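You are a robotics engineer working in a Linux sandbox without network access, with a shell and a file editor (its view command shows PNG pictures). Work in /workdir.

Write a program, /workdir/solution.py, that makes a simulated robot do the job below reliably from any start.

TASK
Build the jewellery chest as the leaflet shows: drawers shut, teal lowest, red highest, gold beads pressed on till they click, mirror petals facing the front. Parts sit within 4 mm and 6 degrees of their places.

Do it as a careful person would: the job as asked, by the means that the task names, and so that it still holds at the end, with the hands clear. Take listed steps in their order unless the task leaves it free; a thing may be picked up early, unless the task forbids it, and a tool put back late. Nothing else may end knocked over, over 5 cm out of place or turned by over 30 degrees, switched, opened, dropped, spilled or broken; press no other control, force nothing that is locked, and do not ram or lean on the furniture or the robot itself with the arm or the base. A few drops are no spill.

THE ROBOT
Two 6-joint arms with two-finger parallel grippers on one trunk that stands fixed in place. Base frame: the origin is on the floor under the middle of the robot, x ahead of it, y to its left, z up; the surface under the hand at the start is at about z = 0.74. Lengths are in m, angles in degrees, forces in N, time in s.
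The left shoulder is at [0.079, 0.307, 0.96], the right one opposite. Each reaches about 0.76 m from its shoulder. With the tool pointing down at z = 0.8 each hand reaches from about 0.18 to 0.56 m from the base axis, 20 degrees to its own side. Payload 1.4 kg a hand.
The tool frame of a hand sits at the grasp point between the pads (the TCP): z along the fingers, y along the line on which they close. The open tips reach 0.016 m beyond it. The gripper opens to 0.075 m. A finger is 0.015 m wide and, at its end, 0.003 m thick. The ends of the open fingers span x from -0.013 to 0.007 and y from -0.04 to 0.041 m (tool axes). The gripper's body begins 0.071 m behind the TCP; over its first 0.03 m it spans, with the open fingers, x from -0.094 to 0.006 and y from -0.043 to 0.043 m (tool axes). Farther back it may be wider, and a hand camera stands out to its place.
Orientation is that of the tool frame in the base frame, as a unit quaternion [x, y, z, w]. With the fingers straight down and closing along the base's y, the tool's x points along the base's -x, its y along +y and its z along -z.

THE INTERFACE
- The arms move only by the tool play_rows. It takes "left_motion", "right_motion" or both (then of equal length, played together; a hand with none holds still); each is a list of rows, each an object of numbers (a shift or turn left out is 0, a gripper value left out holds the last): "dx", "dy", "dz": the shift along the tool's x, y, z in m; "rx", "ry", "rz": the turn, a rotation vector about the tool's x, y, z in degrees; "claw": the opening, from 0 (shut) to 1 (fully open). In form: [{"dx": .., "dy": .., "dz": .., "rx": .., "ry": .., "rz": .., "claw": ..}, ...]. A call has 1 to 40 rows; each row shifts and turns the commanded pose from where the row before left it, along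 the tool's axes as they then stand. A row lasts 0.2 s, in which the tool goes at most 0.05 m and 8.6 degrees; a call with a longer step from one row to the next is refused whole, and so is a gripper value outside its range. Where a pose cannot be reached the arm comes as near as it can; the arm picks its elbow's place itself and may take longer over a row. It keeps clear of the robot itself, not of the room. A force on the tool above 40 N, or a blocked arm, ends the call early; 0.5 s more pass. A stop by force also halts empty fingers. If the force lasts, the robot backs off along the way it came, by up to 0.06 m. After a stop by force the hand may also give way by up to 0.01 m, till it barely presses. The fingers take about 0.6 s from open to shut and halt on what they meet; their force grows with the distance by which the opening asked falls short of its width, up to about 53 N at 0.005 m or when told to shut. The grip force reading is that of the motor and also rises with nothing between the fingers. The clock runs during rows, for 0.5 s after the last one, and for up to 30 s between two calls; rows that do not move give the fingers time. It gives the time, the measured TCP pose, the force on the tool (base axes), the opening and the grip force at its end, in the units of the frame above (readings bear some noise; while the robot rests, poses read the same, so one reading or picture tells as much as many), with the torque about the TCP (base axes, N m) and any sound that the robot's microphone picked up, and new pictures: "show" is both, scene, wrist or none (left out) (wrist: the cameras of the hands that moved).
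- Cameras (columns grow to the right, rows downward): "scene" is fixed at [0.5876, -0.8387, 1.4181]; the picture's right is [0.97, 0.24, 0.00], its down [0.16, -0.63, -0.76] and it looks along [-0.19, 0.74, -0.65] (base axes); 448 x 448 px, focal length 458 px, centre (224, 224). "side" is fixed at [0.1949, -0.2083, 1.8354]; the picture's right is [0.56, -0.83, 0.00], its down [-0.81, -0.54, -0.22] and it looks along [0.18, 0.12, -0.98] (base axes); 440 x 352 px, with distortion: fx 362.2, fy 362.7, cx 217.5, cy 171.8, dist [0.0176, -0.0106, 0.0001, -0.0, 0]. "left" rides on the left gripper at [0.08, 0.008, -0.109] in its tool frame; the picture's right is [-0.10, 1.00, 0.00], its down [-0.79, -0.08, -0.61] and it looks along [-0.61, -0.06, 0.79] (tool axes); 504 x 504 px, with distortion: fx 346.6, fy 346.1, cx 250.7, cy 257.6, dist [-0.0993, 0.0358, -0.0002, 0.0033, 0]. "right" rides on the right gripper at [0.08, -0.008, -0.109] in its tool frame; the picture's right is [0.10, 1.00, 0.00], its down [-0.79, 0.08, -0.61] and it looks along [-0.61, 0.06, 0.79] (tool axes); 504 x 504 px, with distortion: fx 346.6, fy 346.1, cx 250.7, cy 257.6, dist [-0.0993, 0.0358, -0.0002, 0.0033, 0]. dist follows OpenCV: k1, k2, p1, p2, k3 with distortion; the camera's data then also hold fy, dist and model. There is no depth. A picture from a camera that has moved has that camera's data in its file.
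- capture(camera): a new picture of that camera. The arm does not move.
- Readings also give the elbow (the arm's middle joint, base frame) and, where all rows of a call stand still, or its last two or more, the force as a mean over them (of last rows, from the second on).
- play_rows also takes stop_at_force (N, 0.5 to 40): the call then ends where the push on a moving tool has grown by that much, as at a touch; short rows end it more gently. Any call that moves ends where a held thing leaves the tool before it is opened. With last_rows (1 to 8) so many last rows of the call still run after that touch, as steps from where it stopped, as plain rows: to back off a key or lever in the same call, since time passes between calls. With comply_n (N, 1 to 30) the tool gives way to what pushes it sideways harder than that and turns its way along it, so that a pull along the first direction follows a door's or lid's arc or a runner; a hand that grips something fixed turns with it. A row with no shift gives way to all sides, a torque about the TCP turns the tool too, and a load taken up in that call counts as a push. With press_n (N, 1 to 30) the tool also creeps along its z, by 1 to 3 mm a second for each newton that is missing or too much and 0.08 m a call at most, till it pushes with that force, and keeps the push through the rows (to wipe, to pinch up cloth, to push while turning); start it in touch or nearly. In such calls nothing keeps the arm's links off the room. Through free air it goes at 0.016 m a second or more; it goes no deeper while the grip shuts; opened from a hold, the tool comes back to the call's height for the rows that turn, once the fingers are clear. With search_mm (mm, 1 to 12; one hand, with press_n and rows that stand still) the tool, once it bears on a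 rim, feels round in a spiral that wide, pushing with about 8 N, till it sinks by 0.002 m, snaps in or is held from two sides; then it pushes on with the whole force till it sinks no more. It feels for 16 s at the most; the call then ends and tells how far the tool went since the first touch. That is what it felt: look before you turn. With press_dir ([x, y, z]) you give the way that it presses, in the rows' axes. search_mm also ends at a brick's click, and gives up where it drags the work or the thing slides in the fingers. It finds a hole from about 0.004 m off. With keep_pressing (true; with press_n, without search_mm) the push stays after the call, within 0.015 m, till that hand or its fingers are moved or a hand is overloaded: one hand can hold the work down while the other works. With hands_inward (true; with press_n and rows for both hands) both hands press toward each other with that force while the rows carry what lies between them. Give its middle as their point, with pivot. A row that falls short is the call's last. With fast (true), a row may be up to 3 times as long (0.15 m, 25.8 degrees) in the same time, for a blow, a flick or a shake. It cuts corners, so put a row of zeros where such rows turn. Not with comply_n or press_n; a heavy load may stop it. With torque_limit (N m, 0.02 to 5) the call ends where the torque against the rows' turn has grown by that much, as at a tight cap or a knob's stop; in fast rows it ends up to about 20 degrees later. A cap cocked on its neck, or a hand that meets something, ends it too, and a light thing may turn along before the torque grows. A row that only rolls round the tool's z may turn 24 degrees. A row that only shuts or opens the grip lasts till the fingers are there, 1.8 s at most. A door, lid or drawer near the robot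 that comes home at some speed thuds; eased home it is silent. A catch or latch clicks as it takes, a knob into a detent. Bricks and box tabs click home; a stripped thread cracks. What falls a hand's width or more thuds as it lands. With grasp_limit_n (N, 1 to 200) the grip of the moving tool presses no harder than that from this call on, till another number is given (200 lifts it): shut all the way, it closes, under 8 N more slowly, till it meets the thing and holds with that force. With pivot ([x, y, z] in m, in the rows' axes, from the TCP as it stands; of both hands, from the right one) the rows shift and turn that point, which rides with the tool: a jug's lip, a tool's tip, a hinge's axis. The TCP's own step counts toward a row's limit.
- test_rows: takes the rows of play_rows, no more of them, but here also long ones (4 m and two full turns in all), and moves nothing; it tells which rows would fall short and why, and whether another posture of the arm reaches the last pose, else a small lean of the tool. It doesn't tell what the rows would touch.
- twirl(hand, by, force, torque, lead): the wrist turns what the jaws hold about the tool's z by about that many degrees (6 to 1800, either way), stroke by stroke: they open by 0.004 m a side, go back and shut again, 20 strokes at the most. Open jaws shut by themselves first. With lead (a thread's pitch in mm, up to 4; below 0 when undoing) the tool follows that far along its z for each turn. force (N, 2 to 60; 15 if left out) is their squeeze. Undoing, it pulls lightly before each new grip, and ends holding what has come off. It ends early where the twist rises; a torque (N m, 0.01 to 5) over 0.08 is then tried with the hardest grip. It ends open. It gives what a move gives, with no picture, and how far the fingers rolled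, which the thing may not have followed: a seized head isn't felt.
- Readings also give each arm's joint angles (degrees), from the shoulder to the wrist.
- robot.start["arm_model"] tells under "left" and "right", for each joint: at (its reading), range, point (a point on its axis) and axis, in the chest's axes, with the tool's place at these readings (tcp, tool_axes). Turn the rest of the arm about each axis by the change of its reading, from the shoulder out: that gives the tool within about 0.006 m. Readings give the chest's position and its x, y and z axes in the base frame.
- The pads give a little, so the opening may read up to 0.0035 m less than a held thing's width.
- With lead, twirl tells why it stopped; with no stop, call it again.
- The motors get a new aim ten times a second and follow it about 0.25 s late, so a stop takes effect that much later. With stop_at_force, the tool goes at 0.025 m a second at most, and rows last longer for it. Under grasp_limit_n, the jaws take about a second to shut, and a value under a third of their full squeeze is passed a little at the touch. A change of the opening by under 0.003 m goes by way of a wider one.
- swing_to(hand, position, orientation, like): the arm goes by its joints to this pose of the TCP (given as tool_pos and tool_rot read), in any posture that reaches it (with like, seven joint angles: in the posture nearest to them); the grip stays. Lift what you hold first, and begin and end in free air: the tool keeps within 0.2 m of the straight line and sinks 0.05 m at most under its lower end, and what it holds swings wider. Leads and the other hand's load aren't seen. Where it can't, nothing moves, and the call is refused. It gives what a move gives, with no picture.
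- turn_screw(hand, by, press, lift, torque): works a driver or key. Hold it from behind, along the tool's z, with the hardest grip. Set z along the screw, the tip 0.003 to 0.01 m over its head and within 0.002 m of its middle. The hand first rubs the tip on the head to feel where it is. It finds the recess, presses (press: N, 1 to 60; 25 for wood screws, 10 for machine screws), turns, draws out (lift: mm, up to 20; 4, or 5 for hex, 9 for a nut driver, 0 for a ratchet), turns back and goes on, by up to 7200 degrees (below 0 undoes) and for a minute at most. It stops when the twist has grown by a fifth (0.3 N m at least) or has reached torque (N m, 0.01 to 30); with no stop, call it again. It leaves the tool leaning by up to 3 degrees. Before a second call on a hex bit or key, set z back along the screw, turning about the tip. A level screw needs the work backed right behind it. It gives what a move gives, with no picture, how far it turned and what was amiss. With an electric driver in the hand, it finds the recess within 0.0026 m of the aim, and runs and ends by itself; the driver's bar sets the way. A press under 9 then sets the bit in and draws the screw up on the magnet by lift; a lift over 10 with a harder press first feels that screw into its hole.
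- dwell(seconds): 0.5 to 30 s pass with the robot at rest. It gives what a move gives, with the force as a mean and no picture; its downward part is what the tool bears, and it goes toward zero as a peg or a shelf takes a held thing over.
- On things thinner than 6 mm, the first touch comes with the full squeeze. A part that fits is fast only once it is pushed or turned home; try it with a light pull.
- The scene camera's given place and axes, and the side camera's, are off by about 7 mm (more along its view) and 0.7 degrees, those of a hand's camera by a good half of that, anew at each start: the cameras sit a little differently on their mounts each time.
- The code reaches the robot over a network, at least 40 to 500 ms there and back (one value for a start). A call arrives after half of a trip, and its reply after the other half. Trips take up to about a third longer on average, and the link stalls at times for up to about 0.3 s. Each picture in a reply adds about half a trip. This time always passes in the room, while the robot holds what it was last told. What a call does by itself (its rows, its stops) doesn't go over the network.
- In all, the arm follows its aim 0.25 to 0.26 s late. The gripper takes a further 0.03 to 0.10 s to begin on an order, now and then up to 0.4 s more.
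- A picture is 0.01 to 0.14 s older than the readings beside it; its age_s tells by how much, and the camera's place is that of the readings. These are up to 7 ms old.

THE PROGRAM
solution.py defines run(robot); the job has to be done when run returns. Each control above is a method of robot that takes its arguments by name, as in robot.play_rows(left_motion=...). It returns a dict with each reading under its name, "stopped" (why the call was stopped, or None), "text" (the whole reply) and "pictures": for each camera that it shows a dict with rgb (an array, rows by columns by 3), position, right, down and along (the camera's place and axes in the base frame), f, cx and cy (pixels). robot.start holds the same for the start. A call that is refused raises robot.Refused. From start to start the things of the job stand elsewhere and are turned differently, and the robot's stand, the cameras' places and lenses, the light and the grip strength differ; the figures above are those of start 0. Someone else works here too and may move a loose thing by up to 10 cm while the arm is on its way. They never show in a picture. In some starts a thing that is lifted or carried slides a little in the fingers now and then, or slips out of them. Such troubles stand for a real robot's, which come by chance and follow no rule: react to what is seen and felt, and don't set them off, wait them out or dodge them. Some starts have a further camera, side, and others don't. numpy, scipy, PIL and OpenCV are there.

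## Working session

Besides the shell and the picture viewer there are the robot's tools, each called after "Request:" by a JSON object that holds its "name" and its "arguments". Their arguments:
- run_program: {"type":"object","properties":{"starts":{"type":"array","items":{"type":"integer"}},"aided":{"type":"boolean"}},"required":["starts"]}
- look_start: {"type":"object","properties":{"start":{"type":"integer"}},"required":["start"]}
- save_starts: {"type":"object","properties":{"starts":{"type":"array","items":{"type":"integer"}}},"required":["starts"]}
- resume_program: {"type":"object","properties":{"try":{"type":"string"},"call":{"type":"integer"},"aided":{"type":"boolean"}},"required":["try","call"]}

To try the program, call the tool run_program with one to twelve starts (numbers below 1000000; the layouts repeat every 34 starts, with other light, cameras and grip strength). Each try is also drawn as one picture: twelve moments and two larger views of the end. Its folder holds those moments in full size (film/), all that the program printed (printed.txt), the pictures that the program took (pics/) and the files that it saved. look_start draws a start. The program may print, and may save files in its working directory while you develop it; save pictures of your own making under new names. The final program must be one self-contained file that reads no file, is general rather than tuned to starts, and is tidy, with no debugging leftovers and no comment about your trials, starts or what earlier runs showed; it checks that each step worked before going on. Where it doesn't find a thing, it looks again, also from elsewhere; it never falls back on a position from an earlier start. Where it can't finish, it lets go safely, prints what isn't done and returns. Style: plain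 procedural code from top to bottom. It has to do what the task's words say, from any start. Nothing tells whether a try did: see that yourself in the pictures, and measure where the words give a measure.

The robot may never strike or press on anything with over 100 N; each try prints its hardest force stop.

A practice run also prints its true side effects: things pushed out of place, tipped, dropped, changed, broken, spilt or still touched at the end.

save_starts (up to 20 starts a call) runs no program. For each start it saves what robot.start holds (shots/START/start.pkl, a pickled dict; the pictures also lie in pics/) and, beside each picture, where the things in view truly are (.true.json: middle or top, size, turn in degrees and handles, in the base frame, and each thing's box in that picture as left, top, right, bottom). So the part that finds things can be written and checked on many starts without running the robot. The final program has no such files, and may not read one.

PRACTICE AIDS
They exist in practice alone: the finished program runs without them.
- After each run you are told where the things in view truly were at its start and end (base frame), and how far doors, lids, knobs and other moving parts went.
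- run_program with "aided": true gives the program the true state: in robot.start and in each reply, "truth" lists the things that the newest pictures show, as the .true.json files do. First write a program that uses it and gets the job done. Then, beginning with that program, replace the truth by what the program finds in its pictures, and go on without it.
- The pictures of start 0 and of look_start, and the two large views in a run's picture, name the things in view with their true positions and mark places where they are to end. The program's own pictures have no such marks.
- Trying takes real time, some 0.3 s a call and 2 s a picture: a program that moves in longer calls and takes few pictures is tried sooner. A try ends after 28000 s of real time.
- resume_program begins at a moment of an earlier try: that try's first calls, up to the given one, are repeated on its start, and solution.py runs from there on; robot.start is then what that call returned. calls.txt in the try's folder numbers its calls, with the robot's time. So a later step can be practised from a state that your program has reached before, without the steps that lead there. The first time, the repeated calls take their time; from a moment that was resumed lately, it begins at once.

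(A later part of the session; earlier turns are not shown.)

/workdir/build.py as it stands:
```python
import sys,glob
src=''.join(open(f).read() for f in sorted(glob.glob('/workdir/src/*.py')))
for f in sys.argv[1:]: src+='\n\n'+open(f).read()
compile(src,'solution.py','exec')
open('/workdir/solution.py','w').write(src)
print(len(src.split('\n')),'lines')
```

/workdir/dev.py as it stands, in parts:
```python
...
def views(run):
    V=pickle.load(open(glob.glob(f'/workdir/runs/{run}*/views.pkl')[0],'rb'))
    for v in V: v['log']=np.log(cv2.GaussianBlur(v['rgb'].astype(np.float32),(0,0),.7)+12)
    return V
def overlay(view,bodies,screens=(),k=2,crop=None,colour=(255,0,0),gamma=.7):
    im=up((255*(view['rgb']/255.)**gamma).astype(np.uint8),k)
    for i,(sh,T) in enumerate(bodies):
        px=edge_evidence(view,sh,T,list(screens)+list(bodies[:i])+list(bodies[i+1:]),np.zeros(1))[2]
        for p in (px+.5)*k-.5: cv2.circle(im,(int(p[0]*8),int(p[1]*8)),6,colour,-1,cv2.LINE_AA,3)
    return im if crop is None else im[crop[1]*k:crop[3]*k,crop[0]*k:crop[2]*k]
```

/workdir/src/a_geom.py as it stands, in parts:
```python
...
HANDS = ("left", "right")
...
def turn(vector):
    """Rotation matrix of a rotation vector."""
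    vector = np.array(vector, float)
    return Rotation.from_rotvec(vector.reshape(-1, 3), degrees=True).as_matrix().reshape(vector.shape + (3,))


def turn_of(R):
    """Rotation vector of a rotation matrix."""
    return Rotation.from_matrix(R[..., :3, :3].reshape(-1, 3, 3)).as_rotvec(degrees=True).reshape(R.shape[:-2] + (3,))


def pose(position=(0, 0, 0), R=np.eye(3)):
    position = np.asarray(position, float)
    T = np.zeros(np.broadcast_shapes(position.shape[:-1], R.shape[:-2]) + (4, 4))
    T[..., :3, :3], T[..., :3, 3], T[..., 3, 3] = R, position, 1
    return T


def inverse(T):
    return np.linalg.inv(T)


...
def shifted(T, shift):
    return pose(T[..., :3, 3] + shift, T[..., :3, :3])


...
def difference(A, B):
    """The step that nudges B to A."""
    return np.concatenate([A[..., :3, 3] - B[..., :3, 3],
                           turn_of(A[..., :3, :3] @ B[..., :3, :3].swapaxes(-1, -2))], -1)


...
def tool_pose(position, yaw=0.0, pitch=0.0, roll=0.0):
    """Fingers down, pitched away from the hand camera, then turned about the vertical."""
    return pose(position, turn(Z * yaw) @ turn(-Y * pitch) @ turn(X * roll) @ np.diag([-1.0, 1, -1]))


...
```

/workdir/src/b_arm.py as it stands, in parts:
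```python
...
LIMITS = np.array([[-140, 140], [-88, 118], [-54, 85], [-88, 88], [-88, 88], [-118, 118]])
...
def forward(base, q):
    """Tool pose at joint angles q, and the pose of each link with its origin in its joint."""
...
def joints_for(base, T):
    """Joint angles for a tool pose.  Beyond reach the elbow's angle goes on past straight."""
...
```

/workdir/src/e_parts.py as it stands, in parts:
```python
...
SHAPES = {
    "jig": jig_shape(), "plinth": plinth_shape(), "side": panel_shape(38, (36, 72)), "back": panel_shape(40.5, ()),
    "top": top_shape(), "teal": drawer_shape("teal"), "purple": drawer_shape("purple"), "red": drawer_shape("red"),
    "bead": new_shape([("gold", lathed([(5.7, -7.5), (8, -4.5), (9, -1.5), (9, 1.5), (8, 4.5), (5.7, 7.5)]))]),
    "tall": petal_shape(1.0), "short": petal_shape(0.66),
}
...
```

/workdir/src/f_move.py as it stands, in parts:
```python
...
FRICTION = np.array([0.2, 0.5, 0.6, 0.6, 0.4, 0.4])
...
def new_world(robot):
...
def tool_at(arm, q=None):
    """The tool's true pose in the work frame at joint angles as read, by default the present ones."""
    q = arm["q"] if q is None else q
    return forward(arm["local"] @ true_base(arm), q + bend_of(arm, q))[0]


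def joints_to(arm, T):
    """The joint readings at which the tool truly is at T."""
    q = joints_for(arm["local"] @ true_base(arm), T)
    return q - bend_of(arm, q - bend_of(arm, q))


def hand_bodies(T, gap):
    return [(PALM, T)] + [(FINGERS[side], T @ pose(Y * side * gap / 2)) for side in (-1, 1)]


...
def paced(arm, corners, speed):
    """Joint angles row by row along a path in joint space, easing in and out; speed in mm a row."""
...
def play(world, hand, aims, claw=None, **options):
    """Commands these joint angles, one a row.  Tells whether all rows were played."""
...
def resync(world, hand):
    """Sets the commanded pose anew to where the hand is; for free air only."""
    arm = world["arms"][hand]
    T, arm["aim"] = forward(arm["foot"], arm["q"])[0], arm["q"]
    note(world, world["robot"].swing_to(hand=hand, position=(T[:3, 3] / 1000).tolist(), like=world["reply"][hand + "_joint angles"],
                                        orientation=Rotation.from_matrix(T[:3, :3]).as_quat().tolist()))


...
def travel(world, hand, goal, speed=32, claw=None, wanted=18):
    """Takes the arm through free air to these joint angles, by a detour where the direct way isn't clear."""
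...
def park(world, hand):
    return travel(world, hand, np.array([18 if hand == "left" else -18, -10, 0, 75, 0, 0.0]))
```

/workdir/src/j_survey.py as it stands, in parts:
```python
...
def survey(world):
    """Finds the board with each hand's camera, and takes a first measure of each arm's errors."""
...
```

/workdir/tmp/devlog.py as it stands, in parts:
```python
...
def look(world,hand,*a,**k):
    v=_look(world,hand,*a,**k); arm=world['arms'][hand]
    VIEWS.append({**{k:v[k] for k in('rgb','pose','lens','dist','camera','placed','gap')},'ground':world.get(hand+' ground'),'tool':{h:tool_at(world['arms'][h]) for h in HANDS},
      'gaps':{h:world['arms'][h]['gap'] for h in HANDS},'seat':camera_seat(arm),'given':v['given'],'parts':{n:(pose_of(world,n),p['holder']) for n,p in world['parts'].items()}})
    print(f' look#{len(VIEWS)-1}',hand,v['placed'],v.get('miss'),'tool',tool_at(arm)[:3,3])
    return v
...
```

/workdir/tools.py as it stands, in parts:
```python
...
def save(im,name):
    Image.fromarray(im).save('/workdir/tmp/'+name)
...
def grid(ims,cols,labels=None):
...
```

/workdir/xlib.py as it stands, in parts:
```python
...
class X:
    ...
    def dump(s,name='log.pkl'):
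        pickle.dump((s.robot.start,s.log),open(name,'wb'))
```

Request:
{"name": "run_program", "arguments": {"starts": [1], "aided": true}}

```text
start 1: the program ran to its end; ended at 228 s after 86 calls; force stops 0; side effects: chest side is still touched; picture: runs/012_start1/film.png
truly, at the start (base frame, m): chest side panel middle [0.48, 0.031, 0.816], turned 0.0 degrees; chest side panel middle [0.48, 0.089, 0.816], turned 0.0 degrees; chest back panel middle [0.48, 0.151, 0.816], turned 0.0 degrees; marble chest top middle [0.372, 0.259, 0.759], turned -20.0 degrees; teal chest drawer middle [0.353, -0.265, 0.765], turned -90.0 degrees; purple chest drawer middle [0.483, -0.265, 0.765], turned -90.0 degrees; red chest drawer middle [0.483, -0.395, 0.765], turned -90.0 degrees; tall crest petal middle [0.341, 0.034, 0.791], turned 0.0 degrees; short crest petal middle [0.34, 0.092, 0.779], turned 0.0 degrees; short crest petal middle [0.34, 0.15, 0.779], turned 0.0 degrees; gold drawer bead middle [0.345, -0.365, 0.755], turned -90.0 degrees; gold drawer bead middle [0.345, -0.415, 0.755], turned -90.0 degrees; gold drawer bead middle [0.345, -0.465, 0.755], turned -90.0 degrees; grey project board middle [0.405, -0.1, 0.753], turned -90.0 degrees; marble chest plinth middle [0.453, -0.1, 0.759], turned -90.0 degrees
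truly, at the end (base frame, m): chest side panel middle [0.429, -0.066, 0.851], turned 0.0 degrees; chest side panel middle [0.48, 0.09, 0.816], turned 0.0 degrees; chest back panel middle [0.48, 0.151, 0.816], turned 0.0 degrees; marble chest top middle [0.373, 0.259, 0.759], turned -20.0 degrees; teal chest drawer middle [0.353, -0.265, 0.765], turned -90.0 degrees; purple chest drawer middle [0.483, -0.265, 0.765], turned -90.0 degrees; red chest drawer middle [0.483, -0.395, 0.765], turned -90.0 degrees; tall crest petal middle [0.341, 0.034, 0.791], turned 0.0 degrees; short crest petal middle [0.34, 0.092, 0.779], turned 0.0 degrees; short crest petal middle [0.34, 0.15, 0.779], turned 0.0 degrees; gold drawer bead middle [0.345, -0.365, 0.755], turned -90.0 degrees; gold drawer bead middle [0.345, -0.415, 0.755], turned -90.0 degrees; gold drawer bead middle [0.345, -0.465, 0.755], turned -90.0 degrees; marble chest plinth middle [0.454, -0.099, 0.759], turned -90.0 degrees; grey project board middle [0.405, -0.1, 0.753], turned -90.0 degrees; chest leaflet middle [0.7, -0.034, 0.873], turned -86.0 degrees
19 -0.22 -0.13]
   press 17.4 [-0.1, -1.7, 6.7] ['the right tool went since the first touch: [-0.0033, -0.0029, -0.0003]']
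[ 3.19  4.29 12.95  2.62 -5.45 -0.64]
[ 3.19  4.29 13.05  2.62 -5.45 -0.64] [0.8, -1.0, 6.8]
 look#17 left True [-0.26 -0.06  0.02 -0.01 -0.04  0.01] tool [-55.5  132.   155.89]
   truth chest side panel [0.451, -0.059, 0.835] [0.076, 0.012, 0.13] -1.0 3 [0.768, 0.902]
   truth chest side panel [0.48, 0.09, 0.816] [0.076, 0.012, 0.13] 0.0 0 [0.751, 0.881]
   truth marble chest plinth [0.454, -0.099, 0.759] [0.116, 0.104, 0.022] -90.0 0 [0.748, 0.77]
   adv True [-18.05  -7.53 -32.55  -3.11   6.01   0.44] [1.4, 0.2, -0.8] 4.3 []
offset (0, 0)
   settle [-0.54  0.66 -1.81  0.06  0.01 -0.05]
   settle [-1.65 -0.94 -2.41 -0.15  0.38 -0.11]
   settle [ 1.01 -0.27  1.41  0.2  -0.45 -0.13]
   settle [ 0.43 -0.01 -0.96 -0.24  0.17  0.22]
[ 0.14 -0.41 17.04 -0.24  0.17  0.22]
   press 17.6 [-0.1, 0.3, 7.6] ['the right tool went since the first touch: [-0.002, -0.0044, 0.0004]']
[ 5.25  1.25 12.9   2.6  -3.72  0.14]
[ 5.54  1.24 12.91  2.59 -3.83  0.14] [-0.1, -0.5, 7.7]
 look#18 left True [-0.14  0.03 -0.08 -0.   -0.01 -0.  ] tool [-55.53 131.89 155.96]
   truth chest side panel [0.454, -0.061, 0.835] [0.076, 0.012, 0.13] 0.0 2 [0.769, 0.9]
   truth chest side panel [0.48, 0.09, 0.816] [0.076, 0.012, 0.13] 0.0 0 [0.751, 0.881]
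   truth marble chest plinth [0.454, -0.099, 0.759] [0.116, 0.104, 0.022] -90.0 0 [0.748, 0.77]
   adv True [-12.06  -7.41 -30.76  -2.83   4.46  -0.28] [-0.2, -0.8, -0.2] 4.3 []
offset (0, 4)
   settle [-0.12 -0.29 -1.62 -0.03  0.   -0.19]
   settle [-0.62 -0.09 -0.75 -0.01  0.    0.17]
[-0.62  3.9  17.25 -0.01  0.    0.17]
   press 17.6 [-2.0, -1.2, 7.0] ['the right tool went since the first touch: [-0.0032, -0.0031, -0.0007]']
[ 4.06  6.27 13.08  2.84 -5.33 -0.12]
[ 4.06  6.27 13.18  2.84 -5.33 -0.12] [0.9, -1.1, 7.1]
 look#19 left True [-0.05 -0.03  0.03  0.   -0.    0.  ] tool [-55.57 131.85 156.01]
   truth chest side panel [0.452, -0.057, 0.835] [0.076, 0.012, 0.13] 0.0 3 [0.769, 0.901]
   truth chest side panel [0.48, 0.09, 0.816] [0.076, 0.012, 0.13] 0.0 0 [0.751, 0.881]
   truth marble chest plinth [0.454, -0.099, 0.759] [0.116, 0.104, 0.022] -90.0 0 [0.748, 0.77]
   adv True [-15.77  -7.1  -31.58  -3.19   5.65   0.2 ] [-0.9, -0.1, -0.3] 4.3 []
 look#20 right True [-0.49  0.06 -0.08  0.05  0.04  0.05] tool [-23.92  38.03 152.75]
 look#21 left True [ 0.09 -0.04 -0.05  0.    0.01 -0.  ] tool [-55.49 131.81 155.95]
```

```bash
cd /workdir && cat runs/012*/printed.txt | grep -v settle | head -60; cat > tmp/t13.py <<'E'
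exec(open('/workdir/dev.py').read())
V=views('012')
ims=[]
for i in (8,11,12,13,14,15):
    v=V[i]; T=v['parts']['first side panel'][0]
    ims.append(overlay(v,[(SHAPES['side'],T),(SHAPES['plinth'],np.eye(4))],screens=hand_bodies(v['tool']['right'],v['gaps']['right']),k=1))
save(grid(ims,3),'a.png')
E
python tmp/t13.py
```

```text
 look#0 right False None tool [-76.67 -44.73 206.66]
 look#1 right True [60. 80.  0.  0.  0.  0.] tool [-40.73 -25.94 207.38]
 look#2 right True [ 3.9  -0.62  1.7  -0.49  0.28 -0.01] tool [-14.02 -26.48 126.87]
 look#3 right True [-0.34  0.37 -0.32 -0.01  0.07 -0.31] tool [-41.34   7.9  107.07]
 look#4 left True [-20.   0.   0.   0.   0.   0.] tool [-77.22  58.07 209.56]
 look#5 left True [ 0.87 -0.84  0.52  0.17  0.25 -0.35] tool [-21.81  38.72 117.42]
 look#6 left True [ 0.18 -0.04 -2.09  0.09 -0.06  0.1 ] tool [-51.1   -7.52 100.26]
True
[ -0.17   0.03  -0.29   0.52   0.6   -2.11   0.     0.06   0.08   0.31   0.97  -0.    48.75 102.8   -0.24   0.35  -1.23  -0.24   3.42   0.67   3.85   0.18  -0.06  -0.06] [  0.1   -0.35  -0.11   2.77  -0.41  -1.93   0.     0.02   0.08   0.36   1.08  -0.    59.26 100.1   -4.31  -0.27  -0.94   0.41   1.51  -1.22 -10.91  -0.41   0.18   0.04]
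 look#7 right True [ 0.68  0.86 -1.37 -0.16 -0.14 -0.22] tool [  3.19 132.73 152.76]
   adv True [ 0.84  0.65  1.26 -0.03 -0.01  0.18] [0.6, 0.2, -0.2] 30.099999999999998 []
 look#8 right True [-1.39  1.2  -0.1  -0.04  0.05  0.16] tool [ 23.01 136.91 118.7 ]
   grip 4.3 53.9 []
[-0.46  1.94  0.32 -0.16  0.06  0.21]
 look#9 right True [ 0.34 -0.04  0.05  0.01 -0.04 -0.02] tool [ 23.31 136.67 118.06]
[[-0.87 -0.   -0.5  47.09]
 [-0.    1.   -0.   -1.66]
 [ 0.5   0.   -0.87 88.93]
 [ 0.    0.    0.    1.  ]]
   adv True [-0.31  1.48 -7.14 -0.41  0.4   0.38] [0.4, -1.4, -0.2] 4.3 []
 look#10 right True [-0.58  0.53 -0.07  0.01  0.04  0.04] tool [ -4.36  44.66 153.78]
 look#11 left True [-0.66  2.72 -1.26  0.02  0.01  0.29] tool [-53.51 132.85 157.63]
offset (0, 2.5)
[ 0.57  2.51 19.62  0.14 -0.43 -0.06]
 look#12 right True [ 0.99 -0.85  0.21 -0.03 -0.01 -0.21] tool [ -1.5   44.76 142.29]
 look#13 left True [-0.05 -0.02 -0.2  -0.02  0.01 -0.02] tool [-54.21 132.67 156.81]
   press 19.2 [-3.3, -0.5, 9.2] ['the right tool went since the first touch: [0.0017, -0.0012, -0.0004]']
[ 6.44 -1.32 -1.8   0.88 -1.53 -0.43]
[ 6.44 -1.42 -1.9   0.88 -1.53 -0.43] [-4.0, -0.6, 9.0]
 look#14 left True [-0.44 -0.11 -0.01 -0.02 -0.03 -0.03] tool [-55.07 132.43 156.24]
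   truth chest side panel [0.456, -0.06, 0.82] [0.076, 0.012, 0.13] 0.0 1 [0.755, 0.885]
   truth chest side panel [0.48, 0.09, 0.816] [0.076, 0.012, 0.13] 0.0 0 [0.751, 0.881]
   truth marble chest plinth [0.454, -0.099, 0.759] [0.116, 0.104, 0.022] -90.0 0 [0.748, 0.77]
   adv True [ -2.9   -4.78 -27.87  -0.68   2.42  -0.32] [0.0, 0.3, -1.4] 4.3 []
offset (0, -2.5)
[ 0.63 -2.21 18.3   0.08 -0.08 -0.05]
   press 11.2 [-0.4, 1.6, 1.0] ['the right tool went since the first touch: [0.006, 0.0001, -0.013]', 'stopped in row 3 (right hand): it sank and bears again, or is held from two sides; the commanded pose is now the measured one']
[ 7.58 -1.89  0.84  0.75 -0.05  0.22]
[ 7.68 -1.89  0.74  0.75 -0.05  0.22] [0.1, 0.1, 0.7]
 look#15 left True [ 0.22 -0.16  0.2  -0.    0.03 -0.1 ] tool [-55.23 132.16 155.76]
   truth chest side panel [0.458, -0.061, 0.822] [0.076, 0.012, 0.13] 1.0 3 [0.755, 0.888]
   truth chest side panel [0.48, 0.09, 0.816] [0.076, 0.012, 0.13] 0.0 0 [0.751, 0.881]
   truth marble chest plinth [0.454, -0.1, 0.759] [0.116, 0.104, 0.022] -90.0 0 [0.748, 0.77]
   adv True [-1.42 -0.75 -7.55 -0.24  0.7   0.05] [0.4, -0.1, -1.7] 4.3 []
offset (3, 0)
[ 3.47 -0.11 17.63 -0.15  0.18 -0.11]
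   press 8.3 [0.6, -0.3, 1.6] ['the right tool went since the first touch: [0.0015, -0.0016, -0.0129]', 'stopped in row 3 (right hand): it sank and bears again, or is held from two sides; the commanded pose is now the measured one']
[ 7.72 -1.54  0.67  0.95 -0.89  0.28]
[ 7.72 -1.45  0.67  0.95 -0.89  0.28] [-1.0, -0.3, 1.1]
 look#16 left True [-0.1  -0.15 -0.17 -0.02 -0.01 -0.04] tool [-55.28 132.06 155.76]
   truth chest side panel [0.457, -0.061, 0.821] [0.076, 0.012, 0.13] 1.0 2 [0.755, 0.888]
   truth chest side panel [0.48, 0.09, 0.816] [0.076, 0.012, 0.13] 0.0 0 [0.751, 0.881]
   truth marble chest plinth [0.453, -0.1, 0.759] [0.116, 0.104, 0.022] -90.0 0 [0.748, 0.77]
   adv True [-0.82  0.02 -8.12 -0.47  0.73 -0.  ] [0.5, -0.2, -2.0] 4.3 []
offset (-2, 2)
[-1.92  2.24 17.14  0.19 -0.22 -0.13]
   press 17.4 [-0.1, -1.7, 6.7] ['the right tool went since the first touch: [-0.0033, -0.0029, -0.0003]']
[ 3.19  4.29 12.95  2.62 -5.45 -0.64]
[ 3.19  4.29 13.05  2.62 -5.45 -0.64] [0.8, -1.0, 6.8]
 look#17 left True [-0.26 -0.06  0.02 -0.01 -0.04  0.01] tool [-55.5  132.   155.89]
```

View /workdir/tmp/a.png

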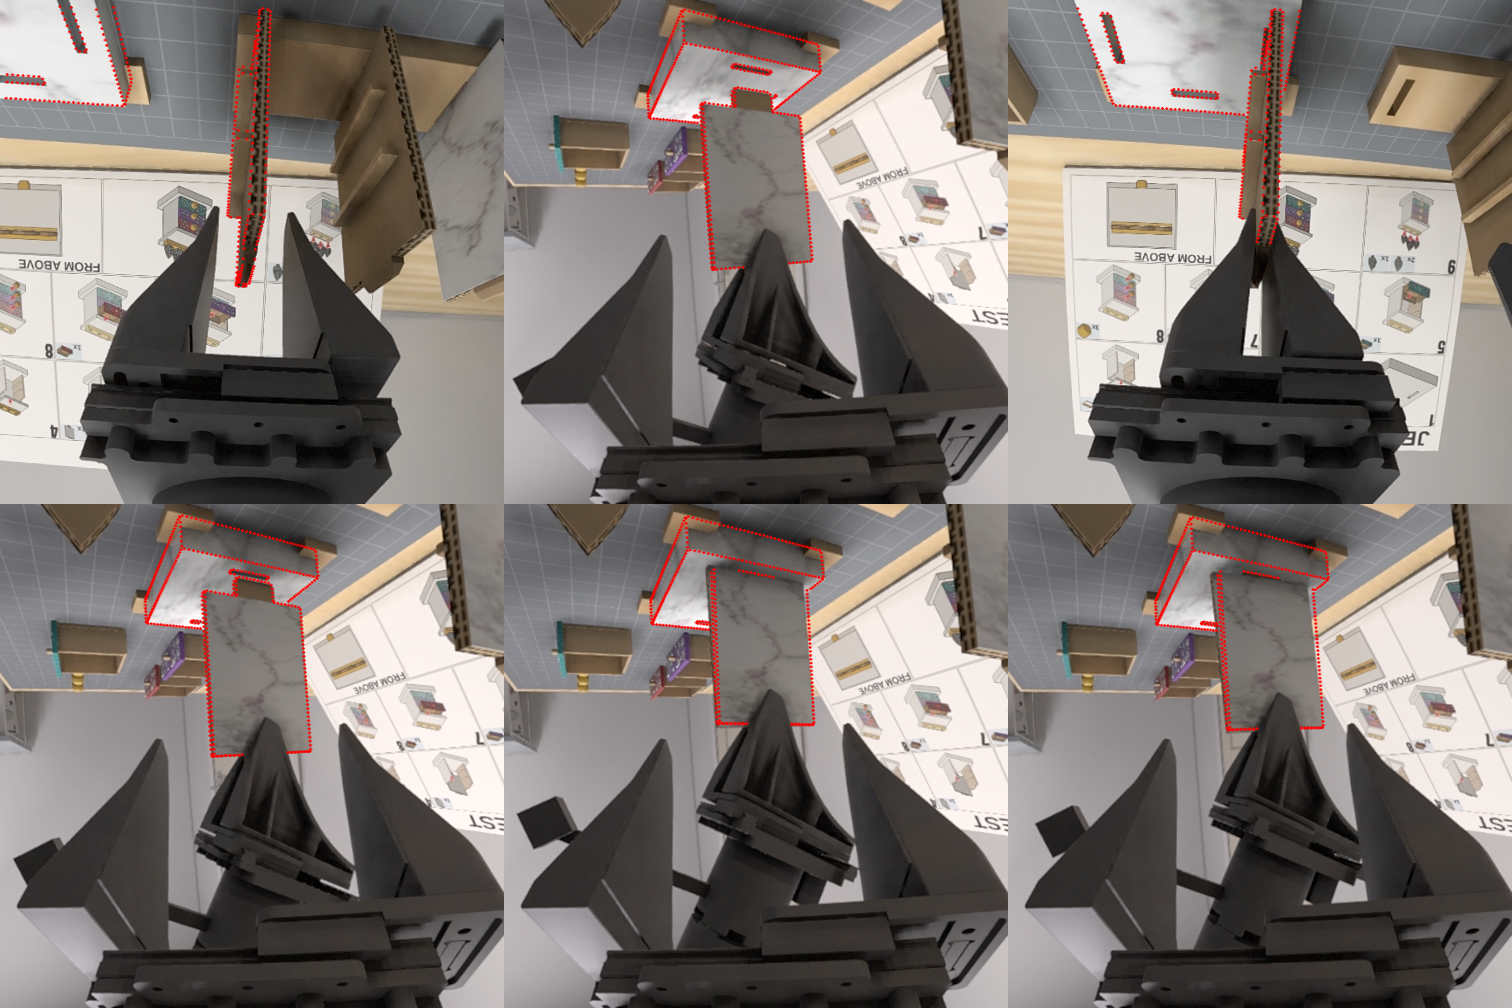

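```bash
cd /workdir && cat > tmp/exp9.py <<'E'
def rows_of(poses):
    return [dict(zip(("dx", "dy", "dz", "rx", "ry", "rz"), map(float, np.r_[step[:3, 3] / 1000, turn_of(step)]))) for step in inverse(poses[:-1]) @ poses[1:]]
def run(robot):
    import re
    world=new_world(robot); L,R=(world['arms'][h] for h in HANDS)
    for h in HANDS: resync(world,h)
    for a in (L,R): a['board']=pose((500,0,600))
    rng=np.random.default_rng(0); out=[]
    n=0
    while n<160:
        c=np.array([rng.uniform(330,480),rng.uniform(-60,60),rng.uniform(880,1000)])
        Ts={}; ok=True
        for h,s in (('left',1),('right',-1)):
            a=world['arms'][h]
            T=tool_pose(c+rng.normal(size=3)*15,rng.uniform(-100,20)*s,rng.uniform(0,90),rng.normal()*15)@pose(R=turn(Z*rng.uniform(-90,90)))
            w=np.array([T@pose(-Z*d) for d in np.arange(76,-1,-2.)])
            q=joints_for(a['foot'],w)
            if min((q-LIMITS[:,0]).min(),(LIMITS[:,1]-q).min())<3: ok=False
            Ts[h]=w
        if not ok: continue
        n+=1; gaps=rng.choice([5,30,75],2)
        rows={h+'_motion':rows_of(np.concatenate([forward(world['arms'][h]['foot'],world['arms'][h]['aim'])[0][None],Ts[h]])) for h in HANDS}
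        for h,g in zip(HANDS,gaps): rows[h+'_motion'][0]['claw']=g/75
        try: r=robot.test_rows(**rows)['text']
        except robot.Refused as e: r='REFUSED '+str(e)
        if n<6: print(r)
        out.append((Ts,gaps,r))
    pickle.dump((out,L['foot'],R['foot']),open('coll.pkl','wb'))
    for h,T in (('right',tool_pose((-30,-200,300),0,30)),('left',tool_pose((-20,150,280),0,50))):
        arm=world['arms'][h]; want=joints_to(arm,T); play(world,h,paced(arm,np.array([arm['aim'],want]),30),5)
        sense=np.where(joints_to(arm,shifted(T,-5*Z))-want>-0.01,1,-1); aim=want+sense*FRICTION*.7
        for nm,prof in (('creep',(2.8,2.8,1,.6,.3,.1,0)),('step3',(3,3,3,0)),('step6',(6,6,6,0)),('ramp6',(6,6,4.5,3,1.5,0)),('long',(4,4,*np.linspace(2.5,0,12))),('osc',(4,4,-3,-3,2.2,2.2,-1.7,-1.7,1.4,1.4,-1.2,-1.2,1,1,-.8,-.8,.6,.6,0)),('fosc',(4,-4,3.5,-3,2.6,-2.2,1.9,-1.6,1.3,-1,.8,-.6,.4,0))):
            E=[];J=[]
            for k in range(10):
                play(world,h,[aim-a*sense*FRICTION*.6 for a in prof[:1]]+[aim-a*sense*FRICTION for a in prof]); 
                E.append(difference(tool_at(arm)@pose((45,0,100)),T@pose((45,0,100)))); J.append(arm['q']-aim)
            print(h,nm,'mean',np.mean(E,0),'sd',np.std(E,0),'J',np.mean(J,0)*sense,np.std(J,0))
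E
python build.py tmp/expbase.py tmp/exp9.py tmp/devlog.py
```

```text
969 lines
```

Request:
{"name": "run_program", "arguments": {"starts": [1]}}

```text
start 1: the program ran to its end; ended at 171 s after 224 calls; force stops 0; side effects: none; picture: runs/013_start1/film.png
truly, at the start (base frame, m): chest side panel middle [0.48, 0.031, 0.816], turned 0.0 degrees; chest side panel middle [0.48, 0.089, 0.816], turned 0.0 degrees; chest back panel middle [0.48, 0.151, 0.816], turned 0.0 degrees; marble chest top middle [0.372, 0.259, 0.759], turned -20.0 degrees; teal chest drawer middle [0.353, -0.265, 0.765], turned -90.0 degrees; purple chest drawer middle [0.483, -0.265, 0.765], turned -90.0 degrees; red chest drawer middle [0.483, -0.395, 0.765], turned -90.0 degrees; tall crest petal middle [0.341, 0.034, 0.791], turned 0.0 degrees; short crest petal middle [0.34, 0.092, 0.779], turned 0.0 degrees; short crest petal middle [0.34, 0.15, 0.779], turned 0.0 degrees; gold drawer bead middle [0.345, -0.365, 0.755], turned -90.0 degrees; gold drawer bead middle [0.345, -0.415, 0.755], turned -90.0 degrees; gold drawer bead middle [0.345, -0.465, 0.755], turned -90.0 degrees; grey project board middle [0.405, -0.1, 0.753], turned -90.0 degrees; marble chest plinth middle [0.453, -0.1, 0.759], turned -90.0 degrees
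truly, at the end (base frame, m): chest side panel middle [0.48, 0.031, 0.816], turned 0.0 degrees; chest side panel middle [0.48, 0.089, 0.816], turned 0.0 degrees; chest back panel middle [0.48, 0.151, 0.816], turned 0.0 degrees; marble chest top middle [0.372, 0.259, 0.759], turned -20.0 degrees; teal chest drawer middle [0.353, -0.265, 0.765], turned -90.0 degrees; purple chest drawer middle [0.483, -0.265, 0.765], turned -90.0 degrees; red chest drawer middle [0.483, -0.395, 0.765], turned -90.0 degrees; tall crest petal middle [0.341, 0.034, 0.791], turned 0.0 degrees; short crest petal middle [0.34, 0.092, 0.779], turned 0.0 degrees; short crest petal middle [0.34, 0.15, 0.779], turned 0.0 degrees; gold drawer bead middle [0.345, -0.365, 0.755], turned -90.0 degrees; gold drawer bead middle [0.345, -0.415, 0.755], turned -90.0 degrees; gold drawer bead middle [0.345, -0.465, 0.755], turned -90.0 degrees; marble chest plinth middle [0.453, -0.1, 0.759], turned -90.0 degrees; grey project board middle [0.405, -0.1, 0.753], turned -90.0 degrees; chest leaflet middle [0.7, -0.034, 0.873], turned -86.0 degrees
 -0.32 -0.16] [0.06 0.12 0.2  0.22 0.15 0.13]
right step3 mean [-0.17  0.05 -0.16  0.1  -0.21 -0.14] sd [0.57 0.84 0.39 0.13 0.16 0.14] J [-0.14 -0.61  0.01 -0.04 -0.31 -0.13] [0.1  0.16 0.27 0.29 0.13 0.2 ]
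right step6 mean [-0.18  0.06  0.01  0.02  0.07 -0.15] sd [0.92 1.35 0.92 0.15 0.07 0.11] J [-0.13 -0.3  -0.57 -0.6  -0.32 -0.12] [0.25 0.16 0.3  0.24 0.22 0.23]
right ramp6 mean [-0.6   0.47 -0.82  0.05  0.15 -0.04] sd [0.69 0.46 0.68 0.15 0.13 0.15] J [-0.11 -0.24 -0.47 -0.51 -0.24 -0.17] [0.12 0.13 0.26 0.25 0.22 0.19]
right long mean [-1.56  2.12 -3.18  0.37  0.17 -0.14] sd [0.78 1.01 1.18 0.22 0.15 0.09] J [-0.04 -0.24  0.09  0.08 -0.04  0.12] [0.09 0.08 0.21 0.27 0.2  0.17]
right osc mean [-4.21  4.27 -7.62  0.76  0.66  0.15] sd [0.93 0.75 0.41 0.07 0.09 0.14] J [-0.03  0.06  0.6   0.52  0.55  0.12] [0.09 0.16 0.17 0.18 0.08 0.13]
Traceback (most recent call last):
  File "solution.py", line 966, in run
    try: _run(robot)
         ~~~~^^^^^^^
  File "solution.py", line 944, in run
    play(world,h,[aim-a*sense*FRICTION*.6 for a in prof[:1]]+[aim-a*sense*FRICTION for a in prof]);
    ~~~~^^^^^^^^^^^^^^^^^^^^^^^^^^^^^^^^^^^^^^^^^^^^^^^^^^^^^^^^^^^^^^^^^^^^^^^^^^^^^^^^^^^^^^^^^^
  File "solution.py", line 597, in play
    reply = note(world, world["robot"].play_rows(**{hand + "_motion": rows}, **options))
                        ~~~~~~~~~~~~~~~~~~~~~~~~^^^^^^^^^^^^^^^^^^^^^^^^^^^^^^^^^^^^^^^
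Refused: row 3 steps farther than a row can; nothing moved
Traceback (most recent call last):
  File "solution.py", line 966, in run
    try: _run(robot)
         ~~~~^^^^^^^
  File "solution.py", line 944, in run
    play(world,h,[aim-a*sense*FRICTION*.6 for a in prof[:1]]+[aim-a*sense*FRICTION for a in prof]);
    ~~~~^^^^^^^^^^^^^^^^^^^^^^^^^^^^^^^^^^^^^^^^^^^^^^^^^^^^^^^^^^^^^^^^^^^^^^^^^^^^^^^^^^^^^^^^^^
  File "solution.py", line 597, in play
    reply = note(world, world["robot"].play_rows(**{hand + "_motion": rows}, **options))
                        ~~~~~~~~~~~~~~~~~~~~~~~~^^^^^^^^^^^^^^^^^^^^^^^^^^^^^^^^^^^^^^^
Refused: row 3 steps farther than a row can; nothing moved
```

```bash
cd /workdir && cut -c1-420 runs/013*/printed.txt | head -30
```

```text
every row is in reach
every row is in reach
right hand would fall short: row 1, 2, 3, 4, 5, 6, 7, 8, 9, 10, 11, 12, 13, 14, 15, 16, 17, 18, 19, 20, 21, 22, 23, 24, 25, 26, 27, 28, 29, 30, 31, 32, 33, 34, 35, 36, 37, 38, 39 (row 1: the arm would meet the other arm; short by 0.16 m and 66.0 degrees; no clear posture reaches the last pose from here)
every row is in reach
every row is in reach
right creep mean [-0.69  0.48 -1.87  0.01  0.04 -0.04] sd [0.73 0.5  0.66 0.13 0.17 0.11] J [-0.05 -0.29 -0.11 -0.1  -0.32 -0.16] [0.06 0.12 0.2  0.22 0.15 0.13]
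right step3 mean [-0.17  0.05 -0.16  0.1  -0.21 -0.14] sd [0.57 0.84 0.39 0.13 0.16 0.14] J [-0.14 -0.61  0.01 -0.04 -0.31 -0.13] [0.1  0.16 0.27 0.29 0.13 0.2 ]
right step6 mean [-0.18  0.06  0.01  0.02  0.07 -0.15] sd [0.92 1.35 0.92 0.15 0.07 0.11] J [-0.13 -0.3  -0.57 -0.6  -0.32 -0.12] [0.25 0.16 0.3  0.24 0.22 0.23]
right ramp6 mean [-0.6   0.47 -0.82  0.05  0.15 -0.04] sd [0.69 0.46 0.68 0.15 0.13 0.15] J [-0.11 -0.24 -0.47 -0.51 -0.24 -0.17] [0.12 0.13 0.26 0.25 0.22 0.19]
right long mean [-1.56  2.12 -3.18  0.37  0.17 -0.14] sd [0.78 1.01 1.18 0.22 0.15 0.09] J [-0.04 -0.24  0.09  0.08 -0.04  0.12] [0.09 0.08 0.21 0.27 0.2  0.17]
right osc mean [-4.21  4.27 -7.62  0.76  0.66  0.15] sd [0.93 0.75 0.41 0.07 0.09 0.14] J [-0.03  0.06  0.6   0.52  0.55  0.12] [0.09 0.16 0.17 0.18 0.08 0.13]
Traceback (most recent call last):
  File "solution.py", line 966, in run
    try: _run(robot)
         ~~~~^^^^^^^
  File "solution.py", line 944, in run
    play(world,h,[aim-a*sense*FRICTION*.6 for a in prof[:1]]+[aim-a*sense*FRICTION for a in prof]);
    ~~~~^^^^^^^^^^^^^^^^^^^^^^^^^^^^^^^^^^^^^^^^^^^^^^^^^^^^^^^^^^^^^^^^^^^^^^^^^^^^^^^^^^^^^^^^^^
  File "solution.py", line 597, in play
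    reply = note(world, world["robot"].play_rows(**{hand + "_motion": rows}, **options))
                        ~~~~~~~~~~~~~~~~~~~~~~~~^^^^^^^^^^^^^^^^^^^^^^^^^^^^^^^^^^^^^^^
Refused: row 3 steps farther than a row can; nothing moved
Traceback (most recent call last):
  File "solution.py", line 966, in run
    try: _run(robot)
```

```bash
cd /workdir && cat > tmp/exp10.py <<'E'
def run(robot):
    world=new_world(robot); survey(world); L,R=(world['arms'][h] for h in HANDS)
    park(world,'left'); out={}
    for h,T in (('right',tool_pose((-110,-30,110),0,10)),):
        arm=world['arms'][h]; want=joints_to(arm,T); travel(world,h,want,claw=5)
        sense=np.where(joints_to(arm,shifted(T,-5*Z))-want>-0.01,1,-1); aim=want+sense*FRICTION*.7
        for nm,prof in (('creep',(2.8,2.8,1,.6,.3,.1,0)),('step3',(3,3,3,0)),('ramp6',(6,6,4.5,3,1.5,0))):
            E=[];J=[];C=[];G=[]
            for k in range(8):
                play(world,h,[aim-a*sense*FRICTION*.6 for a in prof[:1]]+[aim-a*sense*FRICTION for a in prof]); arm['local']=np.eye(4)
                E.append(difference(tool_at(arm),T)); J.append(world['reply'][h+'_joint angles'])
                v=look(world,h,False); C.append(difference(tool_at(arm),T)); arm['local']=np.eye(4); G.append(difference(tool_at(arm),T))
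            print(h,nm); print(np.c_[E,G,C]); print(np.array(J)); print('sd read',np.std(E,0),'given',np.std(G,0),'true',np.std(C,0),'true-read',np.std(np.array(C)-E,0))
        print('small steps')
        for k in range(14):
            play(world,h,[aim+(k+1)*.12*sense*FRICTION]); arm['local']=np.eye(4); e=difference(tool_at(arm),T); look(world,h,False); print('  ',e,difference(tool_at(arm),T),world['reply'][h+'_joint angles'])
E
python build.py tmp/expbase.py tmp/exp10.py tmp/devlog.py
```

```text
948 lines
```

Request:
{"name": "run_program", "arguments": {"starts": [1]}}

```text
start 1: the program ran to its end; ended at 114 s after 96 calls; force stops 0; side effects: none; picture: runs/014_start1/film.png
truly, at the start (base frame, m): chest side panel middle [0.48, 0.031, 0.816], turned 0.0 degrees; chest side panel middle [0.48, 0.089, 0.816], turned 0.0 degrees; chest back panel middle [0.48, 0.151, 0.816], turned 0.0 degrees; marble chest top middle [0.372, 0.259, 0.759], turned -20.0 degrees; teal chest drawer middle [0.353, -0.265, 0.765], turned -90.0 degrees; purple chest drawer middle [0.483, -0.265, 0.765], turned -90.0 degrees; red chest drawer middle [0.483, -0.395, 0.765], turned -90.0 degrees; tall crest petal middle [0.341, 0.034, 0.791], turned 0.0 degrees; short crest petal middle [0.34, 0.092, 0.779], turned 0.0 degrees; short crest petal middle [0.34, 0.15, 0.779], turned 0.0 degrees; gold drawer bead middle [0.345, -0.365, 0.755], turned -90.0 degrees; gold drawer bead middle [0.345, -0.415, 0.755], turned -90.0 degrees; gold drawer bead middle [0.345, -0.465, 0.755], turned -90.0 degrees; grey project board middle [0.405, -0.1, 0.753], turned -90.0 degrees; marble chest plinth middle [0.453, -0.1, 0.759], turned -90.0 degrees
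truly, at the end (base frame, m): chest side panel middle [0.48, 0.031, 0.816], turned 0.0 degrees; chest side panel middle [0.48, 0.089, 0.816], turned 0.0 degrees; chest back panel middle [0.48, 0.151, 0.816], turned 0.0 degrees; marble chest top middle [0.372, 0.259, 0.759], turned -20.0 degrees; teal chest drawer middle [0.353, -0.265, 0.765], turned -90.0 degrees; purple chest drawer middle [0.483, -0.265, 0.765], turned -90.0 degrees; red chest drawer middle [0.483, -0.395, 0.765], turned -90.0 degrees; tall crest petal middle [0.341, 0.034, 0.791], turned 0.0 degrees; short crest petal middle [0.34, 0.092, 0.779], turned 0.0 degrees; short crest petal middle [0.34, 0.15, 0.779], turned 0.0 degrees; gold drawer bead middle [0.345, -0.365, 0.755], turned -90.0 degrees; gold drawer bead middle [0.345, -0.415, 0.755], turned -90.0 degrees; gold drawer bead middle [0.345, -0.465, 0.755], turned -90.0 degrees; grey project board middle [0.405, -0.1, 0.753], turned -90.0 degrees; marble chest plinth middle [0.453, -0.1, 0.759], turned -90.0 degrees; chest leaflet middle [0.7, -0.034, 0.873], turned -86.0 degrees
  0.85  0.   -0.06 -0.16] tool [-113.97  -30.67  109.09]
   [-2.8  -0.79 -1.9  -0.15  0.28 -0.13] [-3.97 -0.67 -0.91 -0.11  0.16 -0.32] [30.3, 16.7, 0.0, 113.3, 39.5, 94.0, 32.6]
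 look#34 right True [-1.08  0.46  0.63 -0.   -0.04 -0.19] tool [-114.23  -30.78  108.36]
   [-3.09 -1.   -2.5  -0.15  0.28 -0.13] [-4.23 -0.78 -1.64 -0.12  0.16 -0.32] [30.3, 16.7, 0.0, 113.5, 39.3, 94.0, 32.6]
 look#35 right True [-1.17  0.65  0.68 -0.   -0.05 -0.18] tool [-114.33  -30.8   108.3 ]
   [-3.19 -1.1  -2.6  -0.15  0.28 -0.13] [-4.33 -0.8  -1.7  -0.13  0.18 -0.32] [30.3, 16.7, 0.0, 113.5, 39.3, 94.0, 32.6]
 look#36 right True [-1.55  1.01  0.94 -0.02 -0.14 -0.13] tool [-116.07  -30.35  106.61]
   [-4.63 -1.11 -4.64 -0.13  0.73 -0.25] [-6.07 -0.35 -3.39 -0.02  0.52 -0.31] [30.2, 16.9, 0.0, 113.8, 39.2, 93.7, 32.6]
 look#37 right True [-1.43  0.93  0.8  -0.02 -0.06 -0.14] tool [-116.14  -30.35  106.39]
   [-4.73 -0.82 -4.48 -0.03  0.61 -0.12] [-6.14 -0.35 -3.61 -0.04  0.56 -0.3 ] [30.3, 16.9, 0.0, 113.8, 39.2, 93.7, 32.7]
 look#38 right True [-1.18  0.72  0.8  -0.01 -0.06 -0.18] tool [-116.11  -30.27  106.05]
   [-4.92 -0.44 -4.78 -0.03  0.61 -0.12] [-6.11 -0.27 -3.95 -0.    0.51 -0.33] [30.4, 16.9, 0.0, 113.9, 39.0, 93.8, 32.7]
 look#39 right True [-1.37  0.56  0.65 -0.02 -0.06 -0.17] tool [-116.07  -30.21  105.94]
   [-4.92 -0.34 -4.98 -0.03  0.61 -0.12] [-6.07 -0.21 -4.06  0.01  0.49 -0.33] [30.4, 16.9, 0.0, 113.9, 39.0, 93.7, 32.7]
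 look#40 right True [-1.25  0.56  0.64  0.   -0.04 -0.17] tool [-116.98  -29.94  104.86]
   [-5.88 -0.08 -6.09 -0.04  0.6  -0.12] [-6.98  0.06 -5.14  0.01  0.52 -0.34] [30.5, 16.9, 0.0, 114.2, 38.7, 93.8, 32.8]
 look#41 right True [-1.37  0.64  0.66 -0.01 -0.06 -0.14] tool [-117.21  -29.62  104.87]
   [-6.08  0.13 -6.09  0.08  0.72 -0.11] [-7.21  0.38 -5.13  0.13  0.59 -0.32] [30.5, 16.9, 0.0, 114.2, 38.7, 93.6, 32.8]
 look#42 right True [-1.41  0.57  0.62  0.   -0.05 -0.15] tool [-117.19  -29.57  104.28]
   [-5.87  0.12 -6.71  0.08  0.6  -0.11] [-7.19  0.43 -5.72  0.14  0.56 -0.32] [30.5, 16.9, 0.0, 114.3, 38.6, 93.6, 32.8]
 look#43 right True [-1.53  0.85  0.69 -0.02 -0.09 -0.1 ] tool [-118.98  -29.72  101.73]
   [-7.3  -0.36 -9.14 -0.02  1.52 -0.13] [-8.98  0.28 -8.27 -0.06  1.41 -0.29] [30.4, 17.6, 0.0, 114.1, 39.0, 93.3, 32.8]
 look#44 right True [-1.42  0.68  0.7  -0.01 -0.07 -0.14] tool [-118.97  -29.69  101.73]
   [-7.49 -0.08 -9.13 -0.14  1.52 -0.14] [-8.97  0.31 -8.27 -0.06  1.41 -0.29] [30.5, 17.6, 0.0, 114.1, 38.9, 93.3, 32.8]
```

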